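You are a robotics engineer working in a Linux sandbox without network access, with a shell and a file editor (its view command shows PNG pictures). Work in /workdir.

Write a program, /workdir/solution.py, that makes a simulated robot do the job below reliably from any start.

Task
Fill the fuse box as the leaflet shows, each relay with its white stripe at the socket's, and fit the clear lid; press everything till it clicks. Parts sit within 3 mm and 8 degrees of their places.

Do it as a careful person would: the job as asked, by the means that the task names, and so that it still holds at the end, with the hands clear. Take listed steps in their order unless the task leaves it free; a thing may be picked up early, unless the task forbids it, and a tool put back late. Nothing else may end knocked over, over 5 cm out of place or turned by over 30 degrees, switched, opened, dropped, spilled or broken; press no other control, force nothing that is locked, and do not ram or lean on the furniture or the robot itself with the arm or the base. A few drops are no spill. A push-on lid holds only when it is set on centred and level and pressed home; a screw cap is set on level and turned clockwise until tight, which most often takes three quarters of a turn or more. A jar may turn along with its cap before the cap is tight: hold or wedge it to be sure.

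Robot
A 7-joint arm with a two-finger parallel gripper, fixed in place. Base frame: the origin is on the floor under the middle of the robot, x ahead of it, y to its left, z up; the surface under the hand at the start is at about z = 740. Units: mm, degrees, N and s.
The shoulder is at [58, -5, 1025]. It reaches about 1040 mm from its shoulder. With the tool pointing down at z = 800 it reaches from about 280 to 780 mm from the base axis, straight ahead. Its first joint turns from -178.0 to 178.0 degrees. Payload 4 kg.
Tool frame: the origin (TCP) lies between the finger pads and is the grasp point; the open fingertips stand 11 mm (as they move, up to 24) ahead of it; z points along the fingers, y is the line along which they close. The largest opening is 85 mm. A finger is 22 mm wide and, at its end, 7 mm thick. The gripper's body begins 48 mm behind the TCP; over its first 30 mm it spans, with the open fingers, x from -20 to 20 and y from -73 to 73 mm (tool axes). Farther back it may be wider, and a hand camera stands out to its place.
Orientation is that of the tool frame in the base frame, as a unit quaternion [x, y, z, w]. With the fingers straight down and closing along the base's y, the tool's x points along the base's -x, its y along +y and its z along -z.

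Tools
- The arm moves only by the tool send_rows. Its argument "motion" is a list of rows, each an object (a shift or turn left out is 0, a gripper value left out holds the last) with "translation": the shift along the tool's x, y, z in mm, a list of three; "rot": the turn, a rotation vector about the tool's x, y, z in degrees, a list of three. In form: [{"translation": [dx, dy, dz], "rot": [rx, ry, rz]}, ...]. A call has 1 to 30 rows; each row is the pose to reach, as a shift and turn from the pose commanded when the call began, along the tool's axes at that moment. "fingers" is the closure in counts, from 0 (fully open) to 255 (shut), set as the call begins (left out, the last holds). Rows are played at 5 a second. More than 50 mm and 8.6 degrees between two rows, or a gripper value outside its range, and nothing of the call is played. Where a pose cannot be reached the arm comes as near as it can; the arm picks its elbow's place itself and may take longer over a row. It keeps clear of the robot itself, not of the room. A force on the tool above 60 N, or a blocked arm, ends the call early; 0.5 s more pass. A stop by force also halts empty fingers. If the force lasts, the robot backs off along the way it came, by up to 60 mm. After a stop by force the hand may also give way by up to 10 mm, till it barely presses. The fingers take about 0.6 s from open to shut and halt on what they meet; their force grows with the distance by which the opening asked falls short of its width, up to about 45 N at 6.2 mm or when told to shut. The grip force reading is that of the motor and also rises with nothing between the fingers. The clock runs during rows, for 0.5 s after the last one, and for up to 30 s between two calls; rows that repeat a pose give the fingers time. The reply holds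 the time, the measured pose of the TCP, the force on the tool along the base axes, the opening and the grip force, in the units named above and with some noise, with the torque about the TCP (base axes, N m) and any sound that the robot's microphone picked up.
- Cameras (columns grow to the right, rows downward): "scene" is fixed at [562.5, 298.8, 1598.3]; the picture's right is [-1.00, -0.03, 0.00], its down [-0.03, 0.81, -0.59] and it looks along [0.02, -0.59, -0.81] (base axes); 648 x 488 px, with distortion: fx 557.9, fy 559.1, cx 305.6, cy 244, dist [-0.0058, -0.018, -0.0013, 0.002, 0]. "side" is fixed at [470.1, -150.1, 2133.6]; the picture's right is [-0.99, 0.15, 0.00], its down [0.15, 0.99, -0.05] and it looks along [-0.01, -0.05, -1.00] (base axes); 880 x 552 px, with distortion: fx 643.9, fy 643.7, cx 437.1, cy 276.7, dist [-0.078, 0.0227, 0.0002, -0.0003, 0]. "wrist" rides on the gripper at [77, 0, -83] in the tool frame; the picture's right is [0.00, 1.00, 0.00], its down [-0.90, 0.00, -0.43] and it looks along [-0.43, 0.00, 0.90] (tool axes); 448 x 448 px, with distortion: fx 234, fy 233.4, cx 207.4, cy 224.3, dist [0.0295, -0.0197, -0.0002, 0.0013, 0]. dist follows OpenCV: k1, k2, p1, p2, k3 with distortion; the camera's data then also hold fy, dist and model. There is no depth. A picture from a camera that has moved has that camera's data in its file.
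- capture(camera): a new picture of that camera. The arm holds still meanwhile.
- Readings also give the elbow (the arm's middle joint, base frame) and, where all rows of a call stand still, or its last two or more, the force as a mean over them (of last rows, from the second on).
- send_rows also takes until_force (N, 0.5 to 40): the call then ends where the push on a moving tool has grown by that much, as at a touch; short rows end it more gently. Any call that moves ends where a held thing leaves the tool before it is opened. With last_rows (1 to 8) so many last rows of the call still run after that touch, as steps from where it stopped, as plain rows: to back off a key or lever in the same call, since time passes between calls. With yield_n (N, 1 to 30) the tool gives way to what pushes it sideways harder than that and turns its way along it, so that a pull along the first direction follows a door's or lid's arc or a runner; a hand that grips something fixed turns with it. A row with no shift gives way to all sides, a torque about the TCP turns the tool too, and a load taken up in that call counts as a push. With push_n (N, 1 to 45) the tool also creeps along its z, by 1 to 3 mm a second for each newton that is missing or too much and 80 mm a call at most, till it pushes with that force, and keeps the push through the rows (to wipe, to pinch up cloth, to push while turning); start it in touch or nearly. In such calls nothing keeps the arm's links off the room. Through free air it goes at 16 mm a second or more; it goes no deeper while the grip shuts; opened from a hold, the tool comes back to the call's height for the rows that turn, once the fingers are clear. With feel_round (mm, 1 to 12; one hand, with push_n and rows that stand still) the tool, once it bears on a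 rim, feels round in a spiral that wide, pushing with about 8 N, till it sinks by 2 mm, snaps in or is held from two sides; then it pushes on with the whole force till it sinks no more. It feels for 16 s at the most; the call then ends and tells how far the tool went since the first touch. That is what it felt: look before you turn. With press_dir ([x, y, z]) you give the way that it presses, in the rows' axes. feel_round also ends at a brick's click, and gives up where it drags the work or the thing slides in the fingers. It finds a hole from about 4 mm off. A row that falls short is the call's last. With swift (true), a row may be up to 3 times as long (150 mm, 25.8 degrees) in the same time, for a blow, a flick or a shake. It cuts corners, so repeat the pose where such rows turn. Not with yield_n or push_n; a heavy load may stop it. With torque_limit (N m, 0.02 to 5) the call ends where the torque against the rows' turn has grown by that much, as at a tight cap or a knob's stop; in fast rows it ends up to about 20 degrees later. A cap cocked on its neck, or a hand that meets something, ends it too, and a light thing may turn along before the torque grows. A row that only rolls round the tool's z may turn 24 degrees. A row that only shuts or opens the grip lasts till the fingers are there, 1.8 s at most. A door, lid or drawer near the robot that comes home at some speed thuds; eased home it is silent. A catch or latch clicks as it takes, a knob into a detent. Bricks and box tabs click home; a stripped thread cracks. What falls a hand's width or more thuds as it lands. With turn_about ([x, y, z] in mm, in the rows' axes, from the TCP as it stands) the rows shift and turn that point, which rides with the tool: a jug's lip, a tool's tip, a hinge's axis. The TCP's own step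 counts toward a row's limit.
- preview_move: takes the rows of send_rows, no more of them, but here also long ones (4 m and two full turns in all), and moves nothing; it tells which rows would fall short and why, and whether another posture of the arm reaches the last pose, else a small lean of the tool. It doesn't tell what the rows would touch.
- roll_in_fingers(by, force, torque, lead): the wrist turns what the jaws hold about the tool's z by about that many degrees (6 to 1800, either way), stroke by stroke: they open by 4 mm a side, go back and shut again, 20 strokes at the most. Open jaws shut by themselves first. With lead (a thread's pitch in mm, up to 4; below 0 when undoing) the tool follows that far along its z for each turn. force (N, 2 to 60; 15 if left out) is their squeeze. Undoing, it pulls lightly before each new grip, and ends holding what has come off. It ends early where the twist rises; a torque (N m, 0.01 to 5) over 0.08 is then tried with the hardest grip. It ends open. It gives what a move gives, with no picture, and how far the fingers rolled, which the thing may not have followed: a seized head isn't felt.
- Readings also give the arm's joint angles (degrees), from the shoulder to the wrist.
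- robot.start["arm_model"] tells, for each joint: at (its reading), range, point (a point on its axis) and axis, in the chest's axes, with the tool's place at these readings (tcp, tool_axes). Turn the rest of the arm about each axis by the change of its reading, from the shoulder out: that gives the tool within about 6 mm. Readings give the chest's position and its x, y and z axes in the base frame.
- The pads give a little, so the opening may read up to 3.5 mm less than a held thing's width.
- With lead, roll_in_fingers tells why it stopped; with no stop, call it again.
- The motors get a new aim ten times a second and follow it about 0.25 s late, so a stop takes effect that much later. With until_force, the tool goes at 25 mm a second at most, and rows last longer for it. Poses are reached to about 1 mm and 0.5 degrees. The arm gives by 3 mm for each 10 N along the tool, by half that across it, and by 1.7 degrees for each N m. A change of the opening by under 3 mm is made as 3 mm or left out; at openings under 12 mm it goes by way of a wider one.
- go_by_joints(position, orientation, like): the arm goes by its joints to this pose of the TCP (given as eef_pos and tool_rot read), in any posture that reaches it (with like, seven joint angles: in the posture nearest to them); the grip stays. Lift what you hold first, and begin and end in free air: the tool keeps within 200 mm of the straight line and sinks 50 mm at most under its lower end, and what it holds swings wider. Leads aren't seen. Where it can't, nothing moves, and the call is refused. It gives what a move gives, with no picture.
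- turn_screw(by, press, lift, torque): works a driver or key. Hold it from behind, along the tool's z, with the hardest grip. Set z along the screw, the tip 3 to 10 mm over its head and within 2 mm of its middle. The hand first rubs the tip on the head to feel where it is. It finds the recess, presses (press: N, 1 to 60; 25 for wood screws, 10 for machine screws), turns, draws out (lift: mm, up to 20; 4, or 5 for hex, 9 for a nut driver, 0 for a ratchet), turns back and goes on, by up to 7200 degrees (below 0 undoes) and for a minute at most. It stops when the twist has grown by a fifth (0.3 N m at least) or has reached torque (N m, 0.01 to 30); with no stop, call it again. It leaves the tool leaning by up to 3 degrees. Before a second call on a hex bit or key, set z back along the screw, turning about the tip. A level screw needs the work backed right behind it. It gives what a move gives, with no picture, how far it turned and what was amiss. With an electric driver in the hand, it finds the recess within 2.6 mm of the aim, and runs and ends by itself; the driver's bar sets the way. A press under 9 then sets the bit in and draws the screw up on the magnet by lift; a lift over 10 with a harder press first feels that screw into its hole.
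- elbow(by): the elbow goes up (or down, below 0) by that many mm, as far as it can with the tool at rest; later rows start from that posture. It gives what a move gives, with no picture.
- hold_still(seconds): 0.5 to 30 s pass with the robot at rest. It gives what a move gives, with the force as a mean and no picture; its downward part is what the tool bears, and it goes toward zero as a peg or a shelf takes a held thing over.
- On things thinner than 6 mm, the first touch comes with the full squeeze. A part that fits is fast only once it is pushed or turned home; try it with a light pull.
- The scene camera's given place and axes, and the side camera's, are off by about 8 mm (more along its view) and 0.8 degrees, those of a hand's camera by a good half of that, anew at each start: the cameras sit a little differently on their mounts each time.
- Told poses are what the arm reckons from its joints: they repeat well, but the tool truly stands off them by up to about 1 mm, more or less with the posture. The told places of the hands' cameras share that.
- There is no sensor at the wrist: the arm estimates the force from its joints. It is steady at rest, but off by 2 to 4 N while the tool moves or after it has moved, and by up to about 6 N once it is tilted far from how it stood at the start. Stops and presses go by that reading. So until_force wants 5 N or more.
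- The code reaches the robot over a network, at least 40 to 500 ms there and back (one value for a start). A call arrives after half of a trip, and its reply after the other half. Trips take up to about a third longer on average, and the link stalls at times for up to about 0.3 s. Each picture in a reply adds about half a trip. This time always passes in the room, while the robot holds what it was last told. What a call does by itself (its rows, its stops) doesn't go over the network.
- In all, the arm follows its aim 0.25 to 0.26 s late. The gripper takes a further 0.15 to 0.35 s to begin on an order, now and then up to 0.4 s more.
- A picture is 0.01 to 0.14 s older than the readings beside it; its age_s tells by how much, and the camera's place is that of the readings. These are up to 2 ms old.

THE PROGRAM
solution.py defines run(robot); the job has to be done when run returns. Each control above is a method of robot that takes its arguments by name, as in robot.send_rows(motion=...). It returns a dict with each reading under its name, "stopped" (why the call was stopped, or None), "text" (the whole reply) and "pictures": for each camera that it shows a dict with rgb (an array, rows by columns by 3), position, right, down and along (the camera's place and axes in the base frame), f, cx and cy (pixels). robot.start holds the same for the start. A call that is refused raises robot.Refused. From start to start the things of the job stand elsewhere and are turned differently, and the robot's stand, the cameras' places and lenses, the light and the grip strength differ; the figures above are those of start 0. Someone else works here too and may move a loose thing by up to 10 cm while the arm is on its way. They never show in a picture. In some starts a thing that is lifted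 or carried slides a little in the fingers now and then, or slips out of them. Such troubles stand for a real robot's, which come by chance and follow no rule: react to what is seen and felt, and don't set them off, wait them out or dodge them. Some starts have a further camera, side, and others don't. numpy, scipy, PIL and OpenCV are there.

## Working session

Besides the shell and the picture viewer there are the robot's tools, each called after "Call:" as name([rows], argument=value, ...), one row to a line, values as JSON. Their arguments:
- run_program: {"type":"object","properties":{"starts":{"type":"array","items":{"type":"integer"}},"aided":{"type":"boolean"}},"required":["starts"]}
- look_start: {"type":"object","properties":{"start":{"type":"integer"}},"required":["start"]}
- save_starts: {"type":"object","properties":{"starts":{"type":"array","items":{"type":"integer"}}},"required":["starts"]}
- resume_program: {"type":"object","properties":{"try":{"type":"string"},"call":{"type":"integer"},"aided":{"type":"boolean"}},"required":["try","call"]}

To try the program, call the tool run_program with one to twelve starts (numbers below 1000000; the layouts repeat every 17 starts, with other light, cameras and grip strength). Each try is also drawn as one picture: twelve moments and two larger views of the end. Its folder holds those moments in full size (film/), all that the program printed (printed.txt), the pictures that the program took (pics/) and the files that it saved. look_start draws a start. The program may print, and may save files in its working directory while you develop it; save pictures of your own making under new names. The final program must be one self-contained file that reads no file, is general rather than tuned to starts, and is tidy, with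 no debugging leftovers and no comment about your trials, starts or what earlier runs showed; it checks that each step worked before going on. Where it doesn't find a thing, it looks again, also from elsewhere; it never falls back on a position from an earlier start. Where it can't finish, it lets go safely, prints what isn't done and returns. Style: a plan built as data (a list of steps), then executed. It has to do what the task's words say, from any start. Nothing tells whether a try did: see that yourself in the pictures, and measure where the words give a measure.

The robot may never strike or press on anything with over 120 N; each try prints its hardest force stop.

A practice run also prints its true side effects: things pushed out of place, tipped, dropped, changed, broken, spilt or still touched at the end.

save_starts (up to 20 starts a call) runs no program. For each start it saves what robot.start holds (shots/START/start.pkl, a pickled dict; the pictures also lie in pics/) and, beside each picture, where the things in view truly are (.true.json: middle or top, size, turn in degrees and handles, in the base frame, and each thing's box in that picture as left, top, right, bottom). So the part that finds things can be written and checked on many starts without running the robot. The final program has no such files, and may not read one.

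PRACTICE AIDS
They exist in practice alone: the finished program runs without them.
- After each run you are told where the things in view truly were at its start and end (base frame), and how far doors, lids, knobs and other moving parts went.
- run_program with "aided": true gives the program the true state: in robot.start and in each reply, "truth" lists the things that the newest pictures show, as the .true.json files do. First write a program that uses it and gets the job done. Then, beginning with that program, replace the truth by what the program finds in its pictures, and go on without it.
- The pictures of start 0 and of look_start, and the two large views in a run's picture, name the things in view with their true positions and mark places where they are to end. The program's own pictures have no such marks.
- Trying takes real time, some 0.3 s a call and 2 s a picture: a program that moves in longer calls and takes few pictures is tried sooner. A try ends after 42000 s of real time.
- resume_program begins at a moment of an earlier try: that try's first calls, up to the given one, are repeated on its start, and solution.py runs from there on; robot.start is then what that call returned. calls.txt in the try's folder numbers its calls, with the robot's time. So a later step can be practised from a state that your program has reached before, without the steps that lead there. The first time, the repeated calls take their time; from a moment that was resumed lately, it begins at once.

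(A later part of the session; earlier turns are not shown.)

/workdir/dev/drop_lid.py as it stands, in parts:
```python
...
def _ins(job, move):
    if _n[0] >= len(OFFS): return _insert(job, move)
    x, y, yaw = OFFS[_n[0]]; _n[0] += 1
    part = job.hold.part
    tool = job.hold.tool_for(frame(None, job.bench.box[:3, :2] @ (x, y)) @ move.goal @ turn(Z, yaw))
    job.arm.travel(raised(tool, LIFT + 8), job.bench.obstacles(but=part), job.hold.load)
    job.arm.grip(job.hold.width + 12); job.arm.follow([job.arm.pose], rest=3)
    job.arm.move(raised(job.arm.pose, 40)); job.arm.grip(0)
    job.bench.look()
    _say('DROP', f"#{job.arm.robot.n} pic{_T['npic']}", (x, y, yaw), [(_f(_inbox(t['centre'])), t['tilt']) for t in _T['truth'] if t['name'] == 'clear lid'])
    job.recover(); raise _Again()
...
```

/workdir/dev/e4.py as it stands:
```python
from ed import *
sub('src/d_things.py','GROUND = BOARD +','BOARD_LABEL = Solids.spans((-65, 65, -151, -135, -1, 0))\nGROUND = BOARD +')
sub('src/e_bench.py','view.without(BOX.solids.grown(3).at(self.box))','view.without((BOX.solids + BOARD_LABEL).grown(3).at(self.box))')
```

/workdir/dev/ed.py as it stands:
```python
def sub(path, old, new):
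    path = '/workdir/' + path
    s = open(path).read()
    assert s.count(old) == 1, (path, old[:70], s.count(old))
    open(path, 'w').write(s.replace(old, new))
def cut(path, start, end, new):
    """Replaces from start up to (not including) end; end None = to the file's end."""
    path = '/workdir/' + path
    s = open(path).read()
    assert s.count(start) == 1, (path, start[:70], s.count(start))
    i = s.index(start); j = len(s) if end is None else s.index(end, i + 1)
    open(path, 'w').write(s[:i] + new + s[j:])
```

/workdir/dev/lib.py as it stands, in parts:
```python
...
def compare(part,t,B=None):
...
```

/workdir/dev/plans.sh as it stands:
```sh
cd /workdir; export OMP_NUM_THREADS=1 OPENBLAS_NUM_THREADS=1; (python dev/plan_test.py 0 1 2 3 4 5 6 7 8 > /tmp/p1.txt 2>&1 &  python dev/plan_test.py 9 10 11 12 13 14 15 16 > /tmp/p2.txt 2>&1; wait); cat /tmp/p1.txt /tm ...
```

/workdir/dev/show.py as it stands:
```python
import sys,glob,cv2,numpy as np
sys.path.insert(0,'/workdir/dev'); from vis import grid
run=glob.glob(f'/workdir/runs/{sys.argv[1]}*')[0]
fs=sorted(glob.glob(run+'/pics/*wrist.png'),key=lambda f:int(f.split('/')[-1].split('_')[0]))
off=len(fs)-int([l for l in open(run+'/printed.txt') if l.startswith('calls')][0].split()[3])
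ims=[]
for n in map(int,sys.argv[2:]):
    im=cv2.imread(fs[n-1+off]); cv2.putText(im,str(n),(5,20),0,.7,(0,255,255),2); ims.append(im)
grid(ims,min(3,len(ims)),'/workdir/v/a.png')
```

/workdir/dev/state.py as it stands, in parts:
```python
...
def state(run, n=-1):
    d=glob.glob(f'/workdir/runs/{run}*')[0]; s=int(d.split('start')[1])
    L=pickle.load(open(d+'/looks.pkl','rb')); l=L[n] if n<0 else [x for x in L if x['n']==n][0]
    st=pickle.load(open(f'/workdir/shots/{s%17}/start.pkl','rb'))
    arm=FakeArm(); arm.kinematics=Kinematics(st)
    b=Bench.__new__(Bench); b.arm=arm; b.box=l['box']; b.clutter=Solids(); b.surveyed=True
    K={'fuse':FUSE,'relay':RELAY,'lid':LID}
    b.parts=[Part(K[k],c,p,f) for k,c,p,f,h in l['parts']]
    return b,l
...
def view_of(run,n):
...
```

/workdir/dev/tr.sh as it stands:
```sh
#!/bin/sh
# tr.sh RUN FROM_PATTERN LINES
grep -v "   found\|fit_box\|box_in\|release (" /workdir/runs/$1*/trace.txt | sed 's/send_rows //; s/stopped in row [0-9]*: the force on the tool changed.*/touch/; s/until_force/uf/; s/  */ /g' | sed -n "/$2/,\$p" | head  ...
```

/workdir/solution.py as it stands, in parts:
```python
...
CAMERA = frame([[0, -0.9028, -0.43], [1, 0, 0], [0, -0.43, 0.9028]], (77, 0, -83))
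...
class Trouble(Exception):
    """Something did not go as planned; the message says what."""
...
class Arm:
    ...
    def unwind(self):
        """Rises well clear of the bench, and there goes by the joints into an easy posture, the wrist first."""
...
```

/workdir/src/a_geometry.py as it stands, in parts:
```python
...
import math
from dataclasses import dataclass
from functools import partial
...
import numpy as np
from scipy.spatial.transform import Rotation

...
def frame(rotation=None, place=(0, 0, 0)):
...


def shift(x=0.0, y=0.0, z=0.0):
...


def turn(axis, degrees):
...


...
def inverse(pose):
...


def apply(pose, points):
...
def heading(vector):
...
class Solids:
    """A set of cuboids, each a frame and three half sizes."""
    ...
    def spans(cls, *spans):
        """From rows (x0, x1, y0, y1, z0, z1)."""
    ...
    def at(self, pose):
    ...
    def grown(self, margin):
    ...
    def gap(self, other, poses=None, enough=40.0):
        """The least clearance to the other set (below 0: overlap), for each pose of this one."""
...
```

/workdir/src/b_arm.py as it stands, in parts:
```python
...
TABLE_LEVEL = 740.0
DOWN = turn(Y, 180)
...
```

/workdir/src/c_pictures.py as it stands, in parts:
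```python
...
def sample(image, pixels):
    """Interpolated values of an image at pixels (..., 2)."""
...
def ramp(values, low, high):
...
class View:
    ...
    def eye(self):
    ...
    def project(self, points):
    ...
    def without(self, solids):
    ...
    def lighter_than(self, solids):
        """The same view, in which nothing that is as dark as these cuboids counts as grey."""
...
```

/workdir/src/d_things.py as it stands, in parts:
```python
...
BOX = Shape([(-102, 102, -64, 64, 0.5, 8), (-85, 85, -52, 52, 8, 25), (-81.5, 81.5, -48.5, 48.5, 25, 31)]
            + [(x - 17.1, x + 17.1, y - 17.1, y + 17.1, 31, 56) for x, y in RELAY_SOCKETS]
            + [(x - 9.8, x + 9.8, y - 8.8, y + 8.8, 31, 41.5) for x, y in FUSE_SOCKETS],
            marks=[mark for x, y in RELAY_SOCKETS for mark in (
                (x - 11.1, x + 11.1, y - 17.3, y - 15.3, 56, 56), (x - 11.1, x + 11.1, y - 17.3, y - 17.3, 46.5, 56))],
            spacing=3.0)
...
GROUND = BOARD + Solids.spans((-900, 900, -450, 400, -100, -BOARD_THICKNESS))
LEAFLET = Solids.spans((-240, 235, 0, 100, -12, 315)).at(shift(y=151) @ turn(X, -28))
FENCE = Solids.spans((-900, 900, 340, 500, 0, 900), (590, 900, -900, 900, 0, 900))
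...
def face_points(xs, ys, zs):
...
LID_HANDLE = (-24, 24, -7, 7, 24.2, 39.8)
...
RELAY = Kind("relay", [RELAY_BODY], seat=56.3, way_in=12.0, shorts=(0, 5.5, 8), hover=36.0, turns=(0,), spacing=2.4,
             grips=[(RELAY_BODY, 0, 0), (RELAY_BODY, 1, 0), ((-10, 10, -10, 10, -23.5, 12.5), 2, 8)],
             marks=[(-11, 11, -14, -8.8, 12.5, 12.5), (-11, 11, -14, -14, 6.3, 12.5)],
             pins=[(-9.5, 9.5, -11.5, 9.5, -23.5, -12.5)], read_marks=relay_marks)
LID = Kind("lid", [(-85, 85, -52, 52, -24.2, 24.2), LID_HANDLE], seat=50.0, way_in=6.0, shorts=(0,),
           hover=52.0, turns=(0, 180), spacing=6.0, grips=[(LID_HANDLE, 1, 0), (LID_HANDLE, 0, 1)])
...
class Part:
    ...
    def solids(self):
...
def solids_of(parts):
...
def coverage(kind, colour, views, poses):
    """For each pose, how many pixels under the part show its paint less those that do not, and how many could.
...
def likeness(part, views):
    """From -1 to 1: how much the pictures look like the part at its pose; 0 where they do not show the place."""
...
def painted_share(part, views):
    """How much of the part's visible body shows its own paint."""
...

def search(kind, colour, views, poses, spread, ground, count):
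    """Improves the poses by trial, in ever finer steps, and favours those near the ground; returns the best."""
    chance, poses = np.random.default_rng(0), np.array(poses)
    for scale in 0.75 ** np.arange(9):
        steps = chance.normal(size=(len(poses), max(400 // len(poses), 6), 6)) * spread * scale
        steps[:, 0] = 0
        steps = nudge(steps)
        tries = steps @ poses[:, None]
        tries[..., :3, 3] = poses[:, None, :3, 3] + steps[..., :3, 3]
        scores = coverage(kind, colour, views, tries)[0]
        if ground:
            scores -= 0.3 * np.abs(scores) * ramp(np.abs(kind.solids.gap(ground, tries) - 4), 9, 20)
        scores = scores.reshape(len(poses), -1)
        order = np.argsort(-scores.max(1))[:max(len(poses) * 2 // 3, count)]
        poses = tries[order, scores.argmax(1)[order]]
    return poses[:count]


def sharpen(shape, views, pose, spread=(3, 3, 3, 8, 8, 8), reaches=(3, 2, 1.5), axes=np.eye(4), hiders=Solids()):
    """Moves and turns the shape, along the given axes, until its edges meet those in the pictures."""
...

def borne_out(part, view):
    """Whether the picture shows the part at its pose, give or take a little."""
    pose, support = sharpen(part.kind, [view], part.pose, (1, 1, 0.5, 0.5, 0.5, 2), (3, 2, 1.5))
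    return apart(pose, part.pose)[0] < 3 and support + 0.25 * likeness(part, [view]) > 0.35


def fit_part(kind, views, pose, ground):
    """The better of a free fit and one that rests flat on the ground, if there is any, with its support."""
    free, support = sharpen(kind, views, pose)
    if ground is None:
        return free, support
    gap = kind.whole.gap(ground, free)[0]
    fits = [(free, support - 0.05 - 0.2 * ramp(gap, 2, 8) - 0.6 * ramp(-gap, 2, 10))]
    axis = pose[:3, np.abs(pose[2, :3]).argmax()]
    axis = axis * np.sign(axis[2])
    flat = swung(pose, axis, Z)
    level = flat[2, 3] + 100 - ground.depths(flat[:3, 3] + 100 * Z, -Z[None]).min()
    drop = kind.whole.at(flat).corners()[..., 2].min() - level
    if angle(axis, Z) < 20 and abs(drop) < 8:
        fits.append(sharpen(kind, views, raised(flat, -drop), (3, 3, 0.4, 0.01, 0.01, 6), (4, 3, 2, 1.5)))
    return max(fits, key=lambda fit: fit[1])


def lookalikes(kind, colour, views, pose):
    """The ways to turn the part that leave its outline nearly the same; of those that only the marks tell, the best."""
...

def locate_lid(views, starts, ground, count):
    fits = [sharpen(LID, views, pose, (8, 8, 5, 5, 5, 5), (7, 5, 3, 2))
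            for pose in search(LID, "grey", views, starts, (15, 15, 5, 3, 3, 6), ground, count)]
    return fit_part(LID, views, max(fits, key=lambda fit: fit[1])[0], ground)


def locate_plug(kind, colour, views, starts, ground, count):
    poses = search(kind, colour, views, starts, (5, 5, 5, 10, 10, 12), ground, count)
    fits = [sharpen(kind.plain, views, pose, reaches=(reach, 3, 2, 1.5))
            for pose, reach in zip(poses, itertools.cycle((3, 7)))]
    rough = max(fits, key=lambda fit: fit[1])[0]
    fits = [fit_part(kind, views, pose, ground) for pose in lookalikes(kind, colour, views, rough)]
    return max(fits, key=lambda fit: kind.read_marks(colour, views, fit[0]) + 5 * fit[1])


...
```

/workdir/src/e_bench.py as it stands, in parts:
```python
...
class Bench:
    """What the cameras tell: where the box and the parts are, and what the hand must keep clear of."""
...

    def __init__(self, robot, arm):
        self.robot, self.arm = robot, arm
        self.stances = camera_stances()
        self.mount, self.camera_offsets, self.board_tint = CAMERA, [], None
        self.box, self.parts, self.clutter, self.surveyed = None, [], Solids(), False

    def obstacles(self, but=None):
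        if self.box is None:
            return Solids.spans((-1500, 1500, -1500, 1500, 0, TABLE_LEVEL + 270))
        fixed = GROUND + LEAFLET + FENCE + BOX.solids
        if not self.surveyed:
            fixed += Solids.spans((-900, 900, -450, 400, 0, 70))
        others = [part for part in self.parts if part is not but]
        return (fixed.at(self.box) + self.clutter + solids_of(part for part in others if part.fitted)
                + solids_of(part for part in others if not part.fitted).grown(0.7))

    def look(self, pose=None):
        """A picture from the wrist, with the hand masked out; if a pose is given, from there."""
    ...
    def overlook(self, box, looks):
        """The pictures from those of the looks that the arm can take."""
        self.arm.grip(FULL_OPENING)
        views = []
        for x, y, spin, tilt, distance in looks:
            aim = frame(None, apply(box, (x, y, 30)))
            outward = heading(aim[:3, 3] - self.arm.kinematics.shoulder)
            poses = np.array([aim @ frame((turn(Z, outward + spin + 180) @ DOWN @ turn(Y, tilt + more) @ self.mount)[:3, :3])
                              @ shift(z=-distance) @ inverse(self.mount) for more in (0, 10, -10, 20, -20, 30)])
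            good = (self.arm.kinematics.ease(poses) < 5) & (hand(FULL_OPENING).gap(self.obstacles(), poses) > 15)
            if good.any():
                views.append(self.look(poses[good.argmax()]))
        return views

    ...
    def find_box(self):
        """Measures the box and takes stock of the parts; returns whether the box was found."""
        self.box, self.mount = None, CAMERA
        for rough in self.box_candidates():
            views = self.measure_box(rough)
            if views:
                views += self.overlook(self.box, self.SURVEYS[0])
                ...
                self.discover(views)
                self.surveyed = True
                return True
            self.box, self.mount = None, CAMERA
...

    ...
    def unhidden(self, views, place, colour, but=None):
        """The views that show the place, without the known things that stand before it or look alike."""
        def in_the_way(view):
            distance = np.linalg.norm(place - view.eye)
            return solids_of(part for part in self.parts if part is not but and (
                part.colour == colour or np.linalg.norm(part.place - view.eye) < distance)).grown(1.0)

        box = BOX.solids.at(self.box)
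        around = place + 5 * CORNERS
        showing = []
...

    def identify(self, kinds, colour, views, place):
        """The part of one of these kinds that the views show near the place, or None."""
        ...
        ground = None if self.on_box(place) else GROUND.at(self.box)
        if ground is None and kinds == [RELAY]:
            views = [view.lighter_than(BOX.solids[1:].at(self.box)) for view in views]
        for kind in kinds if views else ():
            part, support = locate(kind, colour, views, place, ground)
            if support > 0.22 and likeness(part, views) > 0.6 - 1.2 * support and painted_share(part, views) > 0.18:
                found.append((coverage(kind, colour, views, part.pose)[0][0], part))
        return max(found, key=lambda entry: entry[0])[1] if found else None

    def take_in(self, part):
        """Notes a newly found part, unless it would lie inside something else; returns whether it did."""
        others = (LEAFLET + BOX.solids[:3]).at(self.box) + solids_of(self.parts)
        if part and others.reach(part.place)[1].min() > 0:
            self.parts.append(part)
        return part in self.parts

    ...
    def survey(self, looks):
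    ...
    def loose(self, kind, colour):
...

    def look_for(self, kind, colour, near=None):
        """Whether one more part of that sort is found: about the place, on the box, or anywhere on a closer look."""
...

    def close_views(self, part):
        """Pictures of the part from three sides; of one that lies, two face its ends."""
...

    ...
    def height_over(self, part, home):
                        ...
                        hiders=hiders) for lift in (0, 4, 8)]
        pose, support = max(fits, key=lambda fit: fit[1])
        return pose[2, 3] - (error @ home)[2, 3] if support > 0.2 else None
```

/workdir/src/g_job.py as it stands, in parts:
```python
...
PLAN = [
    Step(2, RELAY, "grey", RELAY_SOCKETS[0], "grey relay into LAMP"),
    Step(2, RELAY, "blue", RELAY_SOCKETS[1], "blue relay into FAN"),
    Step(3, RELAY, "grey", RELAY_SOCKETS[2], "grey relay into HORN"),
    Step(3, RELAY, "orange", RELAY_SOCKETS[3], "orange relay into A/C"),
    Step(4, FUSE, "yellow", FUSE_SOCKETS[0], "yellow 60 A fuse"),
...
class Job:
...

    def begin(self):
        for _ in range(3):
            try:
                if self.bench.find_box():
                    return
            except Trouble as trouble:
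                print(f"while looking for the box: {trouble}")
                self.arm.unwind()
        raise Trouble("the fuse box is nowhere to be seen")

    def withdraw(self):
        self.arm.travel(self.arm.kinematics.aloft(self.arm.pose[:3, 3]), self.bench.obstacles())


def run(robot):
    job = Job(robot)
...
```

```bash
cd /workdir; dev/tr.sh 034_start27 "STEP clear" 70 190 | grep -v elbow
```

```text
[1328] STEP clear lid
[1359] inspect #61 pic30 clear lid (-212.0,18.4,31.4) tilt 0 ERR (-0.6,0.2,-0.3) tilt 0 yaw 0 13
[1359] pick cost 2.6 w 14.0 op 32.0 tilt 0>0 to (0.0,0.0,50.0) up 1 short 0
[1368] confirm pic31 clear lid (-212.0,18.4,31.2) tilt 0 ERR (-0.6,0.1,-0.5) tilt 0 yaw 0
[1387] DROP #78 pic32 (-25, 15, -10) [('(-36.7,50.0,69.7)', 23)]
[1403] SURVEY ['grey fuse(199.8,5.2,11.4)']
[1424] SEARCH_BOX []
[1446] SURVEY ['grey fuse(199.8,5.2,11.4)']
[1504] SURVEY ['grey fuse(199.8,5.2,11.4)']
[1540] SEARCH_BOX []
[1563] SURVEY ['grey fuse(199.8,5.2,11.4)']
[1624] SURVEY ['grey fuse(199.8,5.2,11.4)', 'lid(-62.0,43.0,40.2)']
[1649] inspect #237 pic106 clear lid (-65.0,44.6,64.7) tilt 24 ERR (0.8,-0.5,0.1) tilt 24 yaw -0 13
[1649] pick cost 5.8 w 14.0 op 32.0 tilt 1>25 to (0.0,0.0,50.0) up 1 short 0
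[1655] confirm pic107 clear lid (-65.0,44.6,64.7) tilt 24 ERR (0.8,-0.5,0.1) tilt 24 yaw -0
[1675] DROP #254 pic108 (-65, -10, 10) [('(-77.8,1.9,65.7)', 24)]
[1689] SURVEY ['grey fuse(199.8,5.2,11.4)']
[1716] SEARCH_BOX []
[1738] SURVEY ['grey fuse(199.8,5.2,11.4)']
[1803] SURVEY ['grey fuse(199.8,5.2,11.4)']
[1841] SEARCH_BOX ['lid(-65.1,-3.9,53.2)']
[1854] inspect #344 pic151 clear lid (-69.2,-3.2,64.4) tilt 24 ERR (0.1,0.6,-0.3) tilt 24 yaw 0 13
[1854] pick cost 3.2 w 14.0 op 32.0 tilt 24>0 to (0.0,0.0,50.0) up 1 short 0
[1863] confirm pic152 clear lid (-69.4,-4.0,64.4) tilt 24 ERR (-0.1,-0.3,-0.3) tilt 24 yaw 0
[1887] DROP #364 pic153 (-40, -45, 5) [('(-31.8,-54.0,55.7)', 18)]
[1906] SURVEY ['grey fuse(199.8,5.2,11.4)']
[1929] SEARCH_BOX ['lid(-29.9,-51.7,47.6)']
[1944] inspect #385 pic162 clear lid (-31.8,-53.3,55.4) tilt 18 ERR (0.1,0.7,-0.3) tilt 18 yaw -0 13
[1944] pick cost 3.1 w 14.0 op 32.0 tilt 18>0 to (0.0,0.0,50.0) up 1 short 0
[1952] confirm pic163 clear lid (-31.1,-53.4,55.3) tilt 18 ERR (0.8,0.6,-0.4) tilt 18 yaw -0
[1976] DROP #403 pic164 (-165, 0, 0) [('(-166.2,6.9,47.7)', 11)]
[1994] SURVEY ['grey fuse(199.8,5.2,11.4)', 'lid(-164.8,7.0,38.8)']
[2008] inspect #417 pic170 clear lid (-166.4,7.4,47.2) tilt 11 ERR (-0.2,0.5,-0.5) tilt 11 yaw 0 13
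[2008] pick cost 3.1 w 14.0 op 32.0 tilt 11>0 to (0.0,0.0,50.0) up 1 short 0
[2017] confirm pic171 clear lid (-166.6,7.3,47.0) tilt 11 ERR (-0.5,0.3,-0.6) tilt 11 yaw 0
[2039] DROP #434 pic172 (0, 0, 0) [('(-3.5,-0.2,60.7)', 2)]
[2056] SURVEY ['grey fuse(199.8,5.2,11.4)', 'grey fuse(91.1,39.9,28.8)']
[2079] SEARCH_BOX []
[2103] SURVEY ['grey fuse(199.8,5.2,11.4)', 'grey fuse(91.1,39.9,28.8)', 'grey relay(38.6,57.1,22.8)', 'grey relay(-89.3,30.7,25.5)', 'grey relay(-17.2,57.3,19.8)', 'grey fuse(-60.5,58.4,15.
[2157] SURVEY ['grey fuse(199.8,5.2,11.4)', 'grey fuse(91.1,39.9,28.8)', 'grey relay(-89.3,30.7,25.5)', 'grey fuse(-60.5,58.4,15.6)', 'grey relay(-32.5,53.0,27.7)']
[2200] SEARCH_BOX []
[2222] SURVEY ['grey fuse(199.8,5.2,11.4)', 'grey fuse(91.1,39.9,28.8)', 'grey relay(-89.3,30.7,25.5)', 'grey fuse(-60.5,58.4,15.6)', 'grey relay(40.9,54.2,26.4)', 'grey fuse(-87.7,57.4,9.4)
[2284] SURVEY ['grey fuse(199.8,5.2,11.4)', 'grey fuse(91.1,39.9,28.8)', 'grey relay(-89.3,30.7,25.5)', 'grey fuse(-87.7,57.4,9.4)']
```

```bash
cd /workdir; python dev/show.py 034_start27 33 36 37 38 176 177
```

```text
(no output)
```

View /workdir/v/a.png

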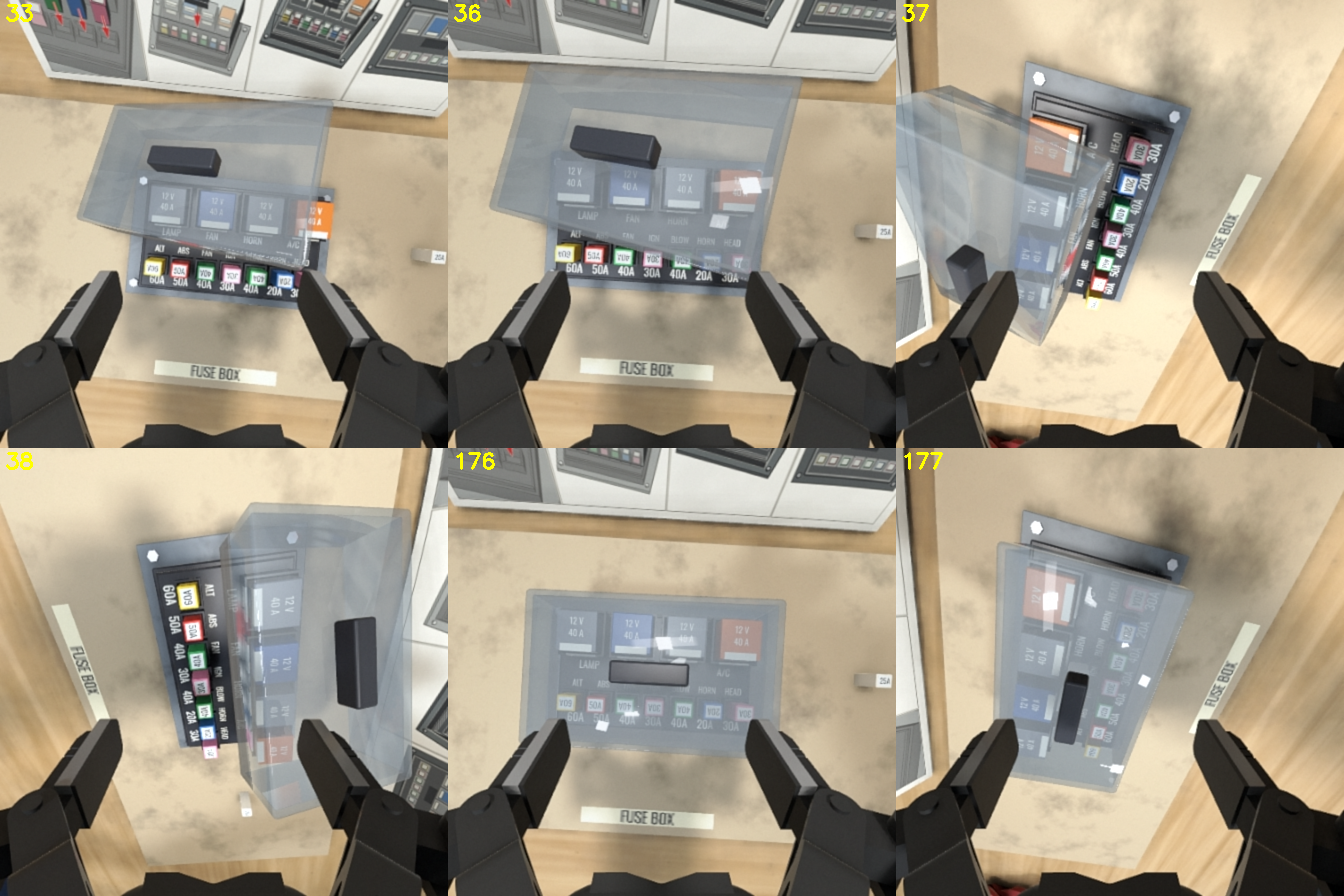

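```bash
cd /workdir/dev; cat > e5.py <<'E'
from ed import *
cut('src/d_things.py','def locate_lid(',None,'''def dark_bars(views, place):
    """Level frames, best first, near the place, at which all the views see a bar that is darker than its ground."""
    points = place * (1, 1, 0) + face_points(range(-180, 181, 4), range(-180, 181, 4), TABLE_LEVEL + np.arange(48, 145, 4))
    dark, seen = np.zeros(len(points)), np.zeros(len(points))
    for view in views:
        light = cv2.GaussianBlur(view.rgb.max(-1), (0, 0), 1.0) + 10
        around = cv2.morphologyEx(light, cv2.MORPH_CLOSE, np.ones((55, 55), np.uint8))
        inner = cv2.erode(ramp(around / light, 1.15, 1.6).astype(np.float32), np.ones((5, 5), np.uint8))
        pixels = view.project(points)
        shown = sample(view.clear, pixels)
        dark, seen = dark + shown * sample(inner, pixels), seen + shown
    merit = dark / (seen + 1)
    smooth = ndimage.gaussian_filter(merit.reshape(91, 91, -1), 1.5).ravel()
    for _ in range(3):
        distance = np.linalg.norm(points - points[smooth.argmax()], axis=1)
        near, weights = points[distance < 40], merit[distance < 40] ** 6 + 1e-9
        long_axis = np.linalg.eigh(np.cov(near[:, :2].T, aweights=weights))[1][:, 1]
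        yield frame(None, np.average(near, 0, weights)) @ turn(Z, heading(long_axis))
        smooth[distance < 40] = 0


def locate_lid(views, place, ground):
    """The clear lid is found by its dark handle."""
    pose, support = None, -np.inf
    for handle in dark_bars(views, place):
        starts = [handle @ turn(X, roll) @ turn(Y, pitch) @ shift(z=-np.mean(LID_HANDLE[4:]))
                  for roll in (0, -12, 12, -25, 25) for pitch in (0, -20, 20)]
        fits = [sharpen(LID, views, start, (8, 8, 8, 8, 8, 8), (12, 8, 5, 3, 2)) for start in starts]
        pose, support = best_fit([(pose, support), fit_part(LID, views, best_fit(fits)[0], ground)])
        if support > 0.33:
            break
    return pose, support


def locate_plug(kind, colour, views, place, ground):
    """A fuse or relay is found by its paint, as if it stood or lay flat, or else askew."""
    def fit_from(attitudes, count):
        starts = [frame(None, place) @ turn(Z, yaw) @ attitude for attitude in attitudes for yaw in range(0, 180, 15)]
        poses = search(kind, colour, views, starts, ground, count)
        rough = best_fit(sharpen(kind.plain, views, pose, reaches=(reach, 3, 2, 1.5))
                         for pose, reach in zip(poses, itertools.cycle((3, 7))))[0]
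        fits = [fit_part(kind, views, pose, ground) for pose in lookalikes(kind, colour, views, rough)]
        return max(fits, key=lambda fit: kind.read_marks(colour, views, fit[0]) + 5 * fit[1])

    flat = fit_from([np.eye(4), turn(X, 90), turn(Y, 90)], 6)
    if flat[1] > 0.48:
        return flat
    askew = fit_from([turn(axis, tilt) for axis in (X, Y) for tilt in (-60, -30, 30, 60)], 16)
    return askew if askew[1] > max(flat[1] + 0.03, 0.46) else flat


def locate(kind, colour, views, place, ground):
    """Finds a part near the place; returns it and the share of its edges that is borne out."""
    pose, support = locate_lid(views, place, ground) if kind is LID else locate_plug(kind, colour, views, place, ground)
    return Part(kind, colour, pose), support
''')
sub('src/d_things.py','def search(kind, colour, views, poses, spread, ground, count):','def search(kind, colour, views, poses, ground, count):')
sub('src/d_things.py','6)) * spread * scale','6)) * (5, 5, 5, 10, 10, 12) * scale')
sub('src/d_things.py','def borne_out(','''def best_fit(fits):
    return max(fits, key=lambda fit: fit[1])


def borne_out(''')
sub('src/d_things.py','''(4, 3, 2, 1.5)))
    return max(fits, key=lambda fit: fit[1])''','''(4, 3, 2, 1.5)))
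    return best_fit(fits)''')
sub('src/e_bench.py','pose, support = max(fits, key=lambda fit: fit[1])','pose, support = best_fit(fits)')
sub('src/a_geometry.py','from scipy.spatial','from scipy import ndimage\nfrom scipy.spatial')
E
python e5.py; cat > lid_test.py <<'E'
from state import *
import multiprocessing as mp
cv2.setNumThreads(1)
def one(c):
    run,ns=c; b,l=state(run,ns[0]); b.parts=[p for p in b.parts if p.fitted]
    vs=[view_of(run,n) for n in ns]; place=apply(b.box,(0,0,70)); t0=time.process_time()
    sh=[v for v in vs]; p,su=locate(LID,'grey',sh,place,None)
    t=[t for v in vs for t in v.l['truth'] if t['name']=='clear lid'][-1]; d,tilt,_,_=compare(p,t)
    bars=[apply(inverse(b.box),h[:3,3]).round() for h in dark_bars(sh,place)]
    return f"{ns} err {np.linalg.norm(d):.1f} tilt {tilt:.0f}/{t['tilt']} su {su:.2f} li {likeness(p,sh):.2f} own {painted_share(p,sh):.2f} t {time.process_time()-t0:.1f} truth {apply(inverse(b.box),t['centre']).round()} {bars}"
C=[('034',ns) for ns in ([33,34,35],[36,37,38],[109,110,111],[112,113,114],[154,155,156],[157,158,159],[165,166,167],[173,174,175],[176,177,178])]
with mp.Pool() as P: print(*P.map(one,C),sep='\n')
E
OMP_NUM_THREADS=1 python lid_test.py
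```

```text
[33, 34, 35] err 180.3 tilt 39/23 su 0.47 li 0.55 own 0.74 t 0.9 truth [-37.  50.  70.] [array([ 36., 179.,  51.]), array([ 52., 176.,  51.]), array([-46.,  58.,  78.])]
[36, 37, 38] err 68.2 tilt 28/25 su 0.24 li 0.73 own 0.85 t 2.0 truth [-18.  56.  70.] [array([ 59., 167.,  49.]), array([-12., -16.,  53.]), array([-24., -13.,  64.])]
[109, 110, 111] err 232.1 tilt 37/24 su 0.56 li 0.60 own 0.77 t 0.8 truth [-78.   2.  66.] [array([ 31., 177.,  50.]), array([49., -3., 50.]), array([37., -1., 62.])]
[112, 113, 114] err 1.5 tilt 24/24 su 0.51 li 0.96 own 0.97 t 0.9 truth [-69.  -4.  65.] [array([-80.,  -6.,  83.]), array([ 60., 165.,  49.]), array([38.,  2., 55.])]
[154, 155, 156] err 0.9 tilt 18/18 su 0.51 li 0.99 own 0.99 t 0.9 truth [-32. -54.  56.] [array([-34., -62.,  71.]), array([36.,  8., 52.]), array([-2.,  7., 57.])]
[157, 158, 159] err 73.3 tilt 2/18 su 0.26 li 0.65 own 0.81 t 2.0 truth [-32. -54.  56.] [array([-37., -64.,  70.]), array([32.,  3., 53.]), array([-4.,  6., 56.])]
[165, 166, 167] err 193.5 tilt 2/11 su 0.42 li 0.53 own 0.77 t 1.9 truth [-166.    7.   48.] [array([-15.,  -5.,  53.]), array([-38.,  -1.,  69.]), array([15., -5., 50.])]
[173, 174, 175] err 202.6 tilt 4/2 su 0.34 li 0.61 own 0.63 t 1.3 truth [-4. -0. 61.] [array([ 56., 172.,  50.]), array([ 42., 173.,  50.]), array([-7., -2., 73.])]
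[176, 177, 178] err 0.7 tilt 2/2 su 0.55 li 0.94 own 0.97 t 0.9 truth [-4. -0. 61.] [array([-9., -0., 79.]), array([ 59., 167.,  49.]), array([-10.,   0.,  63.])]
```

```bash
cd /workdir/dev; cat > e6.py <<'E'
from ed import *
cut('src/d_things.py','def dark_bars(','def locate_plug(','''def dark_spots(views, place):
    """Points over the bench near the place, best first, where all views see something darker than its ground."""
    span = range(-180, 181, 4)
    points = place * (1, 1, 0) + face_points(span, span, TABLE_LEVEL + np.arange(52, 145, 4))
    merit = np.zeros(len(points))
    for view in views:
        light = cv2.GaussianBlur(view.rgb.max(-1), (0, 0), 1.0) + 10
        around = cv2.morphologyEx(light, cv2.MORPH_CLOSE, np.ones((45, 45), np.uint8))
        dark = cv2.erode(ramp(around / light, 1.15, 1.6).astype(np.float32), np.ones((5, 5), np.uint8))
        pixels = view.project(points)
        merit += sample(view.clear, pixels) * (sample(dark, pixels) - 0.5)
    merit = ndimage.gaussian_filter(np.exp(merit).reshape(len(span), len(span), -1), 1.5).ravel()
    for _ in range(4):
        distance = np.linalg.norm(points - points[merit.argmax()], axis=1)
        yield np.average(points[distance < 25], 0, merit[distance < 25] ** 6)
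        merit[distance < 45] = 1e-3


def locate_lid(views, place, ground):
    """The clear lid is found by its dark handle."""
    def merit(fit):
        return fit[1] + likeness(Part(LID, "grey", fit[0]), views)

    fits = []
    for handle in dark_spots(views, place):
        starts = np.array([frame(None, handle) @ turn(Z, yaw) @ turn(X, roll) @ turn(Y, pitch) @ shift(z=-32)
                           for yaw in range(0, 180, 10) for roll in range(-30, 31, 10) for pitch in range(-30, 31, 10)])
        starts = starts[np.argsort(-coverage(LID, "grey", views, starts)[0])[:12]]
        rough = max((sharpen(LID, views, start, (8, 8, 8, 8, 8, 8), (12, 8, 5, 3, 2)) for start in starts), key=merit)
        fits.append(fit_part(LID, views, rough[0], ground))
        if merit(fits[-1]) > 1.3:
            break
    return max(fits, key=merit)


''')
sub('dev/lid_test.py','h[:3,3]).round() for h in dark_bars','h).round().tolist() for h in dark_spots')
sub('dev/lid_test.py',"sh=[v for v in vs];","sh=[v.without(LEAFLET.at(b.box)) if MASK else v for v in vs];")
sub('dev/lid_test.py',"def one(c):","MASK=int(sys.argv[1])\ndef one(c):")
E
python e6.py; OMP_NUM_THREADS=1 python lid_test.py 0;  OMP_NUM_THREADS=1 python lid_test.py 1
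```

```text
[33, 34, 35] err 1.0 tilt 23/23 su 0.46 li 0.97 own 0.97 t 1.6 truth [-37.  50.  70.] [[32.0, 178.0, 49.0], [-45.0, 58.0, 84.0], [74.0, 176.0, 48.0], [34.0, 152.0, 84.0]]
[36, 37, 38] err 95.1 tilt 21/25 su 0.11 li 0.96 own 0.95 t 2.7 truth [-18.  56.  70.] [[61.0, 169.0, 49.0], [-46.0, -13.0, 50.0], [39.0, 143.0, 83.0], [101.0, 145.0, 72.0]]
[109, 110, 111] err 1.2 tilt 24/24 su 0.55 li 0.98 own 0.98 t 1.0 truth [-78.   2.  66.] [[-88.0, 1.0, 78.0], [28.0, 178.0, 49.0], [40.0, -1.0, 57.0], [8.0, 150.0, 81.0]]
[112, 113, 114] err 1.4 tilt 24/24 su 0.51 li 0.96 own 0.97 t 1.0 truth [-69.  -4.  65.] [[-81.0, -6.0, 82.0], [61.0, 168.0, 49.0], [37.0, -0.0, 51.0], [40.0, 143.0, 83.0]]
[154, 155, 156] err 0.9 tilt 18/18 su 0.51 li 0.99 own 0.99 t 1.0 truth [-32. -54.  56.] [[-34.0, -62.0, 71.0], [-2.0, 7.0, 53.0], [46.0, 7.0, 51.0], [-45.0, 8.0, 64.0]]
[157, 158, 159] err 1.1 tilt 18/18 su 0.44 li 0.95 own 0.94 t 1.0 truth [-32. -54.  56.] [[-37.0, -63.0, 72.0], [37.0, 1.0, 51.0], [-37.0, 6.0, 52.0], [61.0, 169.0, 49.0]]
[165, 166, 167] err 1.2 tilt 11/11 su 0.60 li 1.00 own 1.00 t 1.6 truth [-166.    7.   48.] [[-16.0, -6.0, 50.0], [-177.0, 7.0, 64.0], [-63.0, -1.0, 83.0], [-15.0, 2.0, 97.0]]
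[173, 174, 175] err 0.7 tilt 2/2 su 0.54 li 0.93 own 0.97 t 1.0 truth [-4. -0. 61.] [[-9.0, -2.0, 74.0], [42.0, 174.0, 51.0], [42.0, 148.0, 87.0], [99.0, 148.0, 84.0]]
[176, 177, 178] err 0.7 tilt 2/2 su 0.55 li 0.94 own 0.97 t 1.5 truth [-4. -0. 61.] [[60.0, 169.0, 49.0], [-12.0, 0.0, 80.0], [39.0, 142.0, 82.0], [101.0, 145.0, 72.0]]
[33, 34, 35] err 1.0 tilt 23/23 su 0.48 li 0.97 own 0.97 t 1.0 truth [-37.  50.  70.] [[-45.0, 58.0, 84.0], [-51.0, -14.0, 54.0], [-54.0, 65.0, 43.0], [54.0, -15.0, 50.0]]
[36, 37, 38] err 1.8 tilt 26/25 su 0.23 li 0.94 own 0.93 t 2.8 truth [-18.  56.  70.] [[-46.0, -13.0, 50.0], [-31.0, 67.0, 78.0], [-32.0, 43.0, 121.0], [-20.0, -14.0, 80.0]]
[109, 110, 111] err 1.2 tilt 24/24 su 0.56 li 0.98 own 0.98 t 1.0 truth [-78.   2.  66.] [[-88.0, 1.0, 78.0], [40.0, -1.0, 57.0], [11.0, -1.0, 114.0], [242.0, -0.0, 51.0]]
[112, 113, 114] err 1.4 tilt 24/24 su 0.51 li 0.96 own 0.97 t 0.9 truth [-69.  -4.  65.] [[-81.0, -6.0, 82.0], [37.0, -0.0, 51.0], [-111.0, -9.0, 46.0], [-71.0, -7.0, 130.0]]
[154, 155, 156] err 0.9 tilt 18/18 su 0.51 li 0.99 own 0.99 t 0.9 truth [-32. -54.  56.] [[-34.0, -62.0, 71.0], [-2.0, 7.0, 53.0], [46.0, 7.0, 51.0], [-45.0, 8.0, 64.0]]
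[157, 158, 159] err 1.1 tilt 18/18 su 0.44 li 0.95 own 0.94 t 0.9 truth [-32. -54.  56.] [[-37.0, -63.0, 72.0], [37.0, 1.0, 51.0], [-37.0, 6.0, 52.0], [-0.0, 24.0, 69.0]]
[165, 166, 167] err 1.2 tilt 11/11 su 0.60 li 1.00 own 1.00 t 1.4 truth [-166.    7.   48.] [[-16.0, -6.0, 50.0], [-177.0, 7.0, 64.0], [-63.0, -1.0, 83.0], [-15.0, 2.0, 97.0]]
[173, 174, 175] err 0.7 tilt 2/2 su 0.54 li 0.93 own 0.97 t 0.9 truth [-4. -0. 61.] [[-9.0, -2.0, 74.0], [-3.0, 4.0, 121.0], [26.0, -5.0, 46.0], [242.0, -0.0, 51.0]]
[176, 177, 178] err 0.7 tilt 2/2 su 0.55 li 0.94 own 0.97 t 0.9 truth [-4. -0. 61.] [[-12.0, 0.0, 80.0], [-120.0, 125.0, 52.0], [242.0, -0.0, 51.0], [242.0, -0.0, 97.0]]
```

```bash
cd /workdir/dev; cat > e7.py <<'E'
from ed import *
sub('src/d_things.py','''        fits.append(fit_part(LID, views, rough[0], ground))
''','''        resting = ground and LID.whole.gap(ground, rough[0])[0] < 5
        fits.append(fit_part(LID, views, rough[0], ground if resting else None))
''')
sub('src/e_bench.py','''        self.box, self.parts, self.clutter, self.surveyed = None, [], Solids(), False
''','''        self.box, self.parts, self.clutter, self.unseen = None, [], Solids(), self.OVER_BENCH
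''')
sub('src/e_bench.py','''        fixed = GROUND + LEAFLET + FENCE + BOX.solids
        if not self.surveyed:
            fixed += Solids.spans((-900, 900, -450, 400, 0, 70))
''','''        fixed = GROUND + LEAFLET + FENCE + BOX.solids + self.unseen
''')
sub('src/e_bench.py','self.surveyed = True','self.unseen = Solids()')
sub('src/e_bench.py','''
    def __init__(self, robot, arm):''','''    # Room that the hand keeps out of while it is not known what stands there.
    OVER_BENCH = Solids.spans((-900, 900, -450, 400, 0, 70))
    OVER_BOX = Solids.spans((-200, 200, -140, 160, 0, 135))

    def __init__(self, robot, arm):''')
cut('src/e_bench.py','            poses = np.array([aim @ frame(','            good = (self.arm','''            attitudes = [(turn(Z, outward + spin + 180) @ DOWN @ turn(Y, tilt + more) @ self.mount)[:3, :3]
                         for more in (0, 10, -10, 20, -20, 30)]
            poses = np.array([aim @ frame(attitude) @ shift(z=-distance - more) @ inverse(self.mount)
                              for more in (0, 60) for attitude in attitudes])
''')
cut('src/e_bench.py','        def in_the_way(view):','        box = BOX.solids.at(self.box)\n        around','''        def in_the_way(view):
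            distance = np.linalg.norm(place - view.eye)
            return solids_of(part for part in others
                             if part.colour == colour or np.linalg.norm(part.place - view.eye) < distance).grown(1.0)

        others = [part for part in self.parts if part is not but and not (part.fitted and but and but.kind is LID)]
''')
cut('src/e_bench.py','        if ground is None and kinds == [RELAY]:','        return max(found','''        for kind in kinds if views else ():
            if kind is LID:
                shown = [view.without(LEAFLET.at(self.box)) for view in views]
            elif kind is RELAY and not ground:
                shown = [view.lighter_than(BOX.solids[1:].at(self.box)) for view in views]
            else:
                shown = views
            part, support = locate(kind, colour, shown, place, ground)
            merit = likeness(part, shown) + 1.2 * support
            if support > 0.22 and merit > (1.15 if kind is LID else 0.6) and painted_share(part, shown) > 0.18:
                found.append((coverage(kind, colour, shown, part.pose)[0][0], part))
''')
sub('src/e_bench.py','if part and others.reach(part.place)[1].min() > 0:','if part and (part.kind is LID or others.reach(part.place)[1].min() > 0):')
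cut('src/e_bench.py','    def look_for(','    def close_views(','''    def search_lid(self, place):
        x, y, _ = apply(inverse(self.box), place)
        lid = Part(LID, "grey", self.box @ shift(x, y, 60))
        views = self.overlook(self.box, [(x, y, spin, tilt, 270) for spin, tilt in self.GLANCES])
        self.take_in(self.identify([LID], "grey", self.unhidden(views, lid.place, "grey", lid), lid.place))

    def look_for(self, kind, colour, near=None):
        """Whether one more part of that sort is found: about the place, on the box, or anywhere on a closer look."""
        places = [] if near is None else [near]
        if kind is LID:
            searches = [partial(self.search_lid, place) for place in places + [self.box[:3, 3]]]
            self.unseen = self.OVER_BENCH + self.OVER_BOX
        else:
            searches = [partial(self.survey, [(x, y, spin, tilt, 220) for spin, tilt in self.GLANCES])
                        for x, y, _ in apply(inverse(self.box), np.reshape(places, (-1, 3)))]
            searches.append(partial(self.search_box, kind, colour))
        known = len(self.loose(kind, colour))
        try:
            for search_once in searches + [partial(self.survey, looks) for looks in self.SURVEYS]:
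                search_once()
                if len(self.loose(kind, colour)) > known:
                    return True
            return False
        finally:
            self.unseen = Solids()

''')
sub('dev/state.py','b.surveyed=True','b.unseen=Solids()')
E
python e7.py; grep -n "surveyed" *.py plans.sh ../src/*; sed -i 's/b.surveyed=True/b.unseen=Solids()/' *.py;  OMP_NUM_THREADS=1 python inspect_test.py; OMP_NUM_THREADS=1 python survey_test.py 025 030 032
```

```text
e7.py:6:sub('src/e_bench.py','''        self.box, self.parts, self.clutter, self.surveyed = None, [], Solids(), False
e7.py:10:        if not self.surveyed:
e7.py:14:sub('src/e_bench.py','self.surveyed = True','self.unseen = Solids()')
e7.py:73:sub('dev/state.py','b.surveyed=True','b.unseen=Solids()')
plan_test.py:14:    b=Bench.__new__(Bench); b.arm=arm; b.box=B; b.clutter=Solids(); b.surveyed=True
survey_test.py:6:    k=next(i for i,l in enumerate(L) if l['parts']); b,l=state(run,L[k]['n']); b.parts=[]; b.surveyed=False
264 mean err 0.6562148478925303 time 0.5796099138939392
fuse [0.28 0.39 0.5  0.57 0.74]
grey relay [0.31 0.43 0.53 0.57 0.69]
relay [0.31 0.46 0.54 0.6  0.79]
lid [0.36 0.36 0.39 0.46 0.49]
('032_start27', 63, 'blue relay', (56, 142, 10), 2) [ 1.46 -0.01  1.    0.    0.59]
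('032_start27', 32, 'grey relay', (-53, 22, 68)) [ 0.36 -1.61  1.    0.    0.61]
025_start15
   48s
   MISSING clear lid [-244.   50.   32.] 0
025_start20
   47s
   MISSING clear lid [-268.   20.   32.] 0
025_start23
   56s
   MISSING clear lid [-202.   35.   31.] 0
030_start25
   40s
   MISSING clear lid [-282.   33.   32.] 0
030_start27
   45s
   MISSING clear lid [-273.   40.   32.] 0
032_start27
   43s
   MISSING clear lid [-273.   40.   32.] 0
   EXTRA grey relay[-220.  -22.   14.] su 0.31 li 0.91 own 0.87 riv 0.00
11 mean time 33.54292787472727
blue fuse     err 1.2 su 0.54 li 0.91 own 0.77 rival 0.00
blue relay    err 1.0 su 0.47 li 0.93 own 0.79 rival 0.01
clear lid     err 1.8 su 0.40 li 0.90 own 0.89 rival 0.00
green fuse    err 1.3 su 0.40 li 0.40 own 0.35 rival 0.00
grey relay    err 1.2 su 0.44 li 0.88 own 0.72 rival 0.05
orange relay  err 1.1 su 0.53 li 0.41 own 0.51 rival 0.03
pink fuse     err 1.6 su 0.45 li 0.76 own 0.73 rival 0.03
red fuse      err 1.9 su 0.47 li 0.36 own 0.46 rival 0.09
white fuse    err 1.6 su 0.48 li 0.74 own 0.55 rival 0.00
yellow fuse   err 1.7 su 0.51 li 0.64 own 0.76 rival 0.02
```

```bash
cd /workdir/dev; cat > e8.py <<'E'
from ed import *
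sub('src/d_things.py','def search(kind, colour, views, poses, ground, count):','def search(kind, colour, views, poses, spread, ground, count):')
sub('src/d_things.py','6)) * (5, 5, 5, 10, 10, 12) * scale','6)) * spread * scale')
sub('src/d_things.py','search(kind, colour, views, starts, ground, count)','search(kind, colour, views, starts, (5, 5, 5, 10, 10, 12), ground, count)')
cut('src/d_things.py','def locate_lid(','def locate_plug(','''def lid_guesses(views, place, ground):
    """Sets of rough poses of the lid: level ones by its grey, then tilted ones under what may be its dark handle."""
    yaws, tilts = range(0, 180, 10), range(-30, 31, 10)
    yield search(LID, "grey", views, [shift(*place) @ turn(Z, yaw) for yaw in yaws], (15, 15, 5, 1, 1, 6), ground, 6)
    for handle in dark_spots(views, place):
        poses = np.array([shift(*handle) @ turn(Z, yaw) @ turn(X, roll) @ turn(Y, pitch) @ shift(z=-32)
                          for yaw, roll, pitch in itertools.product(yaws, tilts, tilts)])
        yield poses[np.argsort(-coverage(LID, "grey", views, poses)[0])[:12]]


def locate_lid(views, place, ground):
    def merit(fit):
        return fit[1] + likeness(Part(LID, "grey", fit[0]), views)

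    fits = []
    for guesses in lid_guesses(views, place, ground):
        rough, _ = max((sharpen(LID, views, pose, (8, 8, 8, 6, 6, 6), (reach, 7, 5, 3, 2))
                        for pose in guesses for reach in (7, 12)), key=merit)
        resting = ground and LID.whole.gap(ground, rough)[0] < 5
        fits.append(fit_part(LID, views, rough, ground if resting else None))
        if merit(fits[-1]) > 1.28:
            break
    return max(fits, key=merit)


''')
E
python e8.py; sed -i 's/b.surveyed=True/b.unseen=Solids()/' plan_test.py; OMP_NUM_THREADS=1 python lid_test.py 1 | cut -c1-75; OMP_NUM_THREADS=1 python survey_test.py 0
```

```text
[33, 34, 35] err 1.1 tilt 23/23 su 0.48 li 0.97 own 0.97 t 2.2 truth [-37. 
[36, 37, 38] err 1.6 tilt 26/25 su 0.23 li 0.94 own 0.93 t 4.8 truth [-18. 
[109, 110, 111] err 1.2 tilt 24/24 su 0.56 li 0.98 own 0.98 t 2.2 truth [-7
[112, 113, 114] err 1.4 tilt 24/24 su 0.51 li 0.96 own 0.97 t 2.2 truth [-6
[154, 155, 156] err 0.9 tilt 18/18 su 0.51 li 0.99 own 0.99 t 2.2 truth [-3
[157, 158, 159] err 1.1 tilt 18/18 su 0.44 li 0.95 own 0.94 t 2.1 truth [-3
[165, 166, 167] err 1.2 tilt 11/11 su 0.60 li 1.00 own 1.00 t 3.0 truth [-1
[173, 174, 175] err 0.7 tilt 2/2 su 0.54 li 0.93 own 0.97 t 1.0 truth [-4. 
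[176, 177, 178] err 0.7 tilt 2/2 su 0.55 li 0.94 own 0.97 t 1.0 truth [-4. 
033_start27
   20s
   MISSING grey relay [-57.  27.  51.] 0
   MISSING blue relay [-19.  27.  51.] 1
   MISSING grey relay [19. 27. 51.] 0
   MISSING orange relay [57. 27. 51.] 0
   MISSING yellow fuse [-66. -26.  44.] 0
   MISSING red fuse [-44. -26.  44.] 0
   MISSING green fuse [ 22. -26.  44.] 1
   MISSING pink fuse [  0. -26.  44.] 1
   MISSING green fuse [-22. -26.  44.] 0
   MISSING blue fuse [ 44. -26.  44.] 0
   MISSING pink fuse [ 66. -26.  44.] 1
   EXTRA blue relay[-22.  33.  32.] su 0.29 li 0.87 own 0.63 riv 0.00
034_start27
   23s
   MISSING grey relay [-57.  27.  51.] 0
   MISSING blue relay [-19.  27.  51.] 1
   MISSING grey relay [19. 27. 51.] 0
   MISSING orange relay [57. 27. 51.] 0
   MISSING yellow fuse [-66. -26.  44.] 0
   MISSING red fuse [-44. -26.  44.] 0
   MISSING green fuse [ 22. -26.  44.] 1
   MISSING pink fuse [  0. -26.  44.] 1
   MISSING green fuse [-22. -26.  44.] 0
   MISSING blue fuse [ 44. -26.  44.] 0
   MISSING pink fuse [ 66. -26.  44.] 1
19 mean time 18.595267687210526
blue fuse     err 1.2 su 0.54 li 0.91 own 0.77 rival 0.00
blue relay    err 1.3 su 0.47 li 0.88 own 0.73 rival 0.02
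clear lid     err 1.8 su 0.40 li 0.90 own 0.77 rival 0.00
green fuse    err 1.4 su 0.40 li 0.40 own 0.35 rival 0.00
grey relay    err 1.5 su 0.44 li 0.87 own 0.72 rival 0.05
orange relay  err 1.1 su 0.52 li 0.39 own 0.51 rival 0.03
pink fuse     err 1.6 su 0.45 li 0.76 own 0.73 rival 0.03
red fuse      err 1.9 su 0.47 li 0.36 own 0.46 rival 0.09
white fuse    err 1.6 su 0.48 li 0.74 own 0.55 rival 0.00
yellow fuse   err 2.0 su 0.51 li 0.56 own 0.73 rival 0.02
```

```bash
cd /workdir/dev; cat > e9.py <<'E'
from ed import *
cut('src/g_job.py','    def begin(self):','    def withdraw(','''    def begin(self):
        """Finds the box and takes stock; where the stock falls short of the plan, it looks again from closer by."""
        wanted = Counter((step.kind, step.colour) for step in PLAN)
        for _ in range(3):
            try:
                if self.bench.find_box():
                    if any(len(self.bench.loose(*sort)) < count for sort, count in wanted.items()):
                        self.bench.survey(Bench.SURVEYS[1])
                    return
            except Trouble as trouble:
                print(f"while looking for the box: {trouble}")
                self.arm.unwind()
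        raise Trouble("the fuse box is nowhere to be seen")

''')
sub('src/a_geometry.py','from dataclasses','from collections import Counter\nfrom dataclasses')
sub('src/e_bench.py','''        self.box, self.mount = None, CAMERA
        for rough in''','''        self.box, self.mount, self.parts, self.unseen = None, CAMERA, [], self.OVER_BENCH
        for rough in''')
E
python e9.py; cd ..; (cat src/*.py dev/trace.py; echo "SEED = 1; OFFS = [(-25,15,-10),(-90,-30,-20),(-10,-5,4),(0,0,0)]"; cat dev/drop_lid.py | sed 's/LIFT + 8/LIFT - 2/') > solution.py; python -m py_compile solution.py
```

```text
(no output)
```

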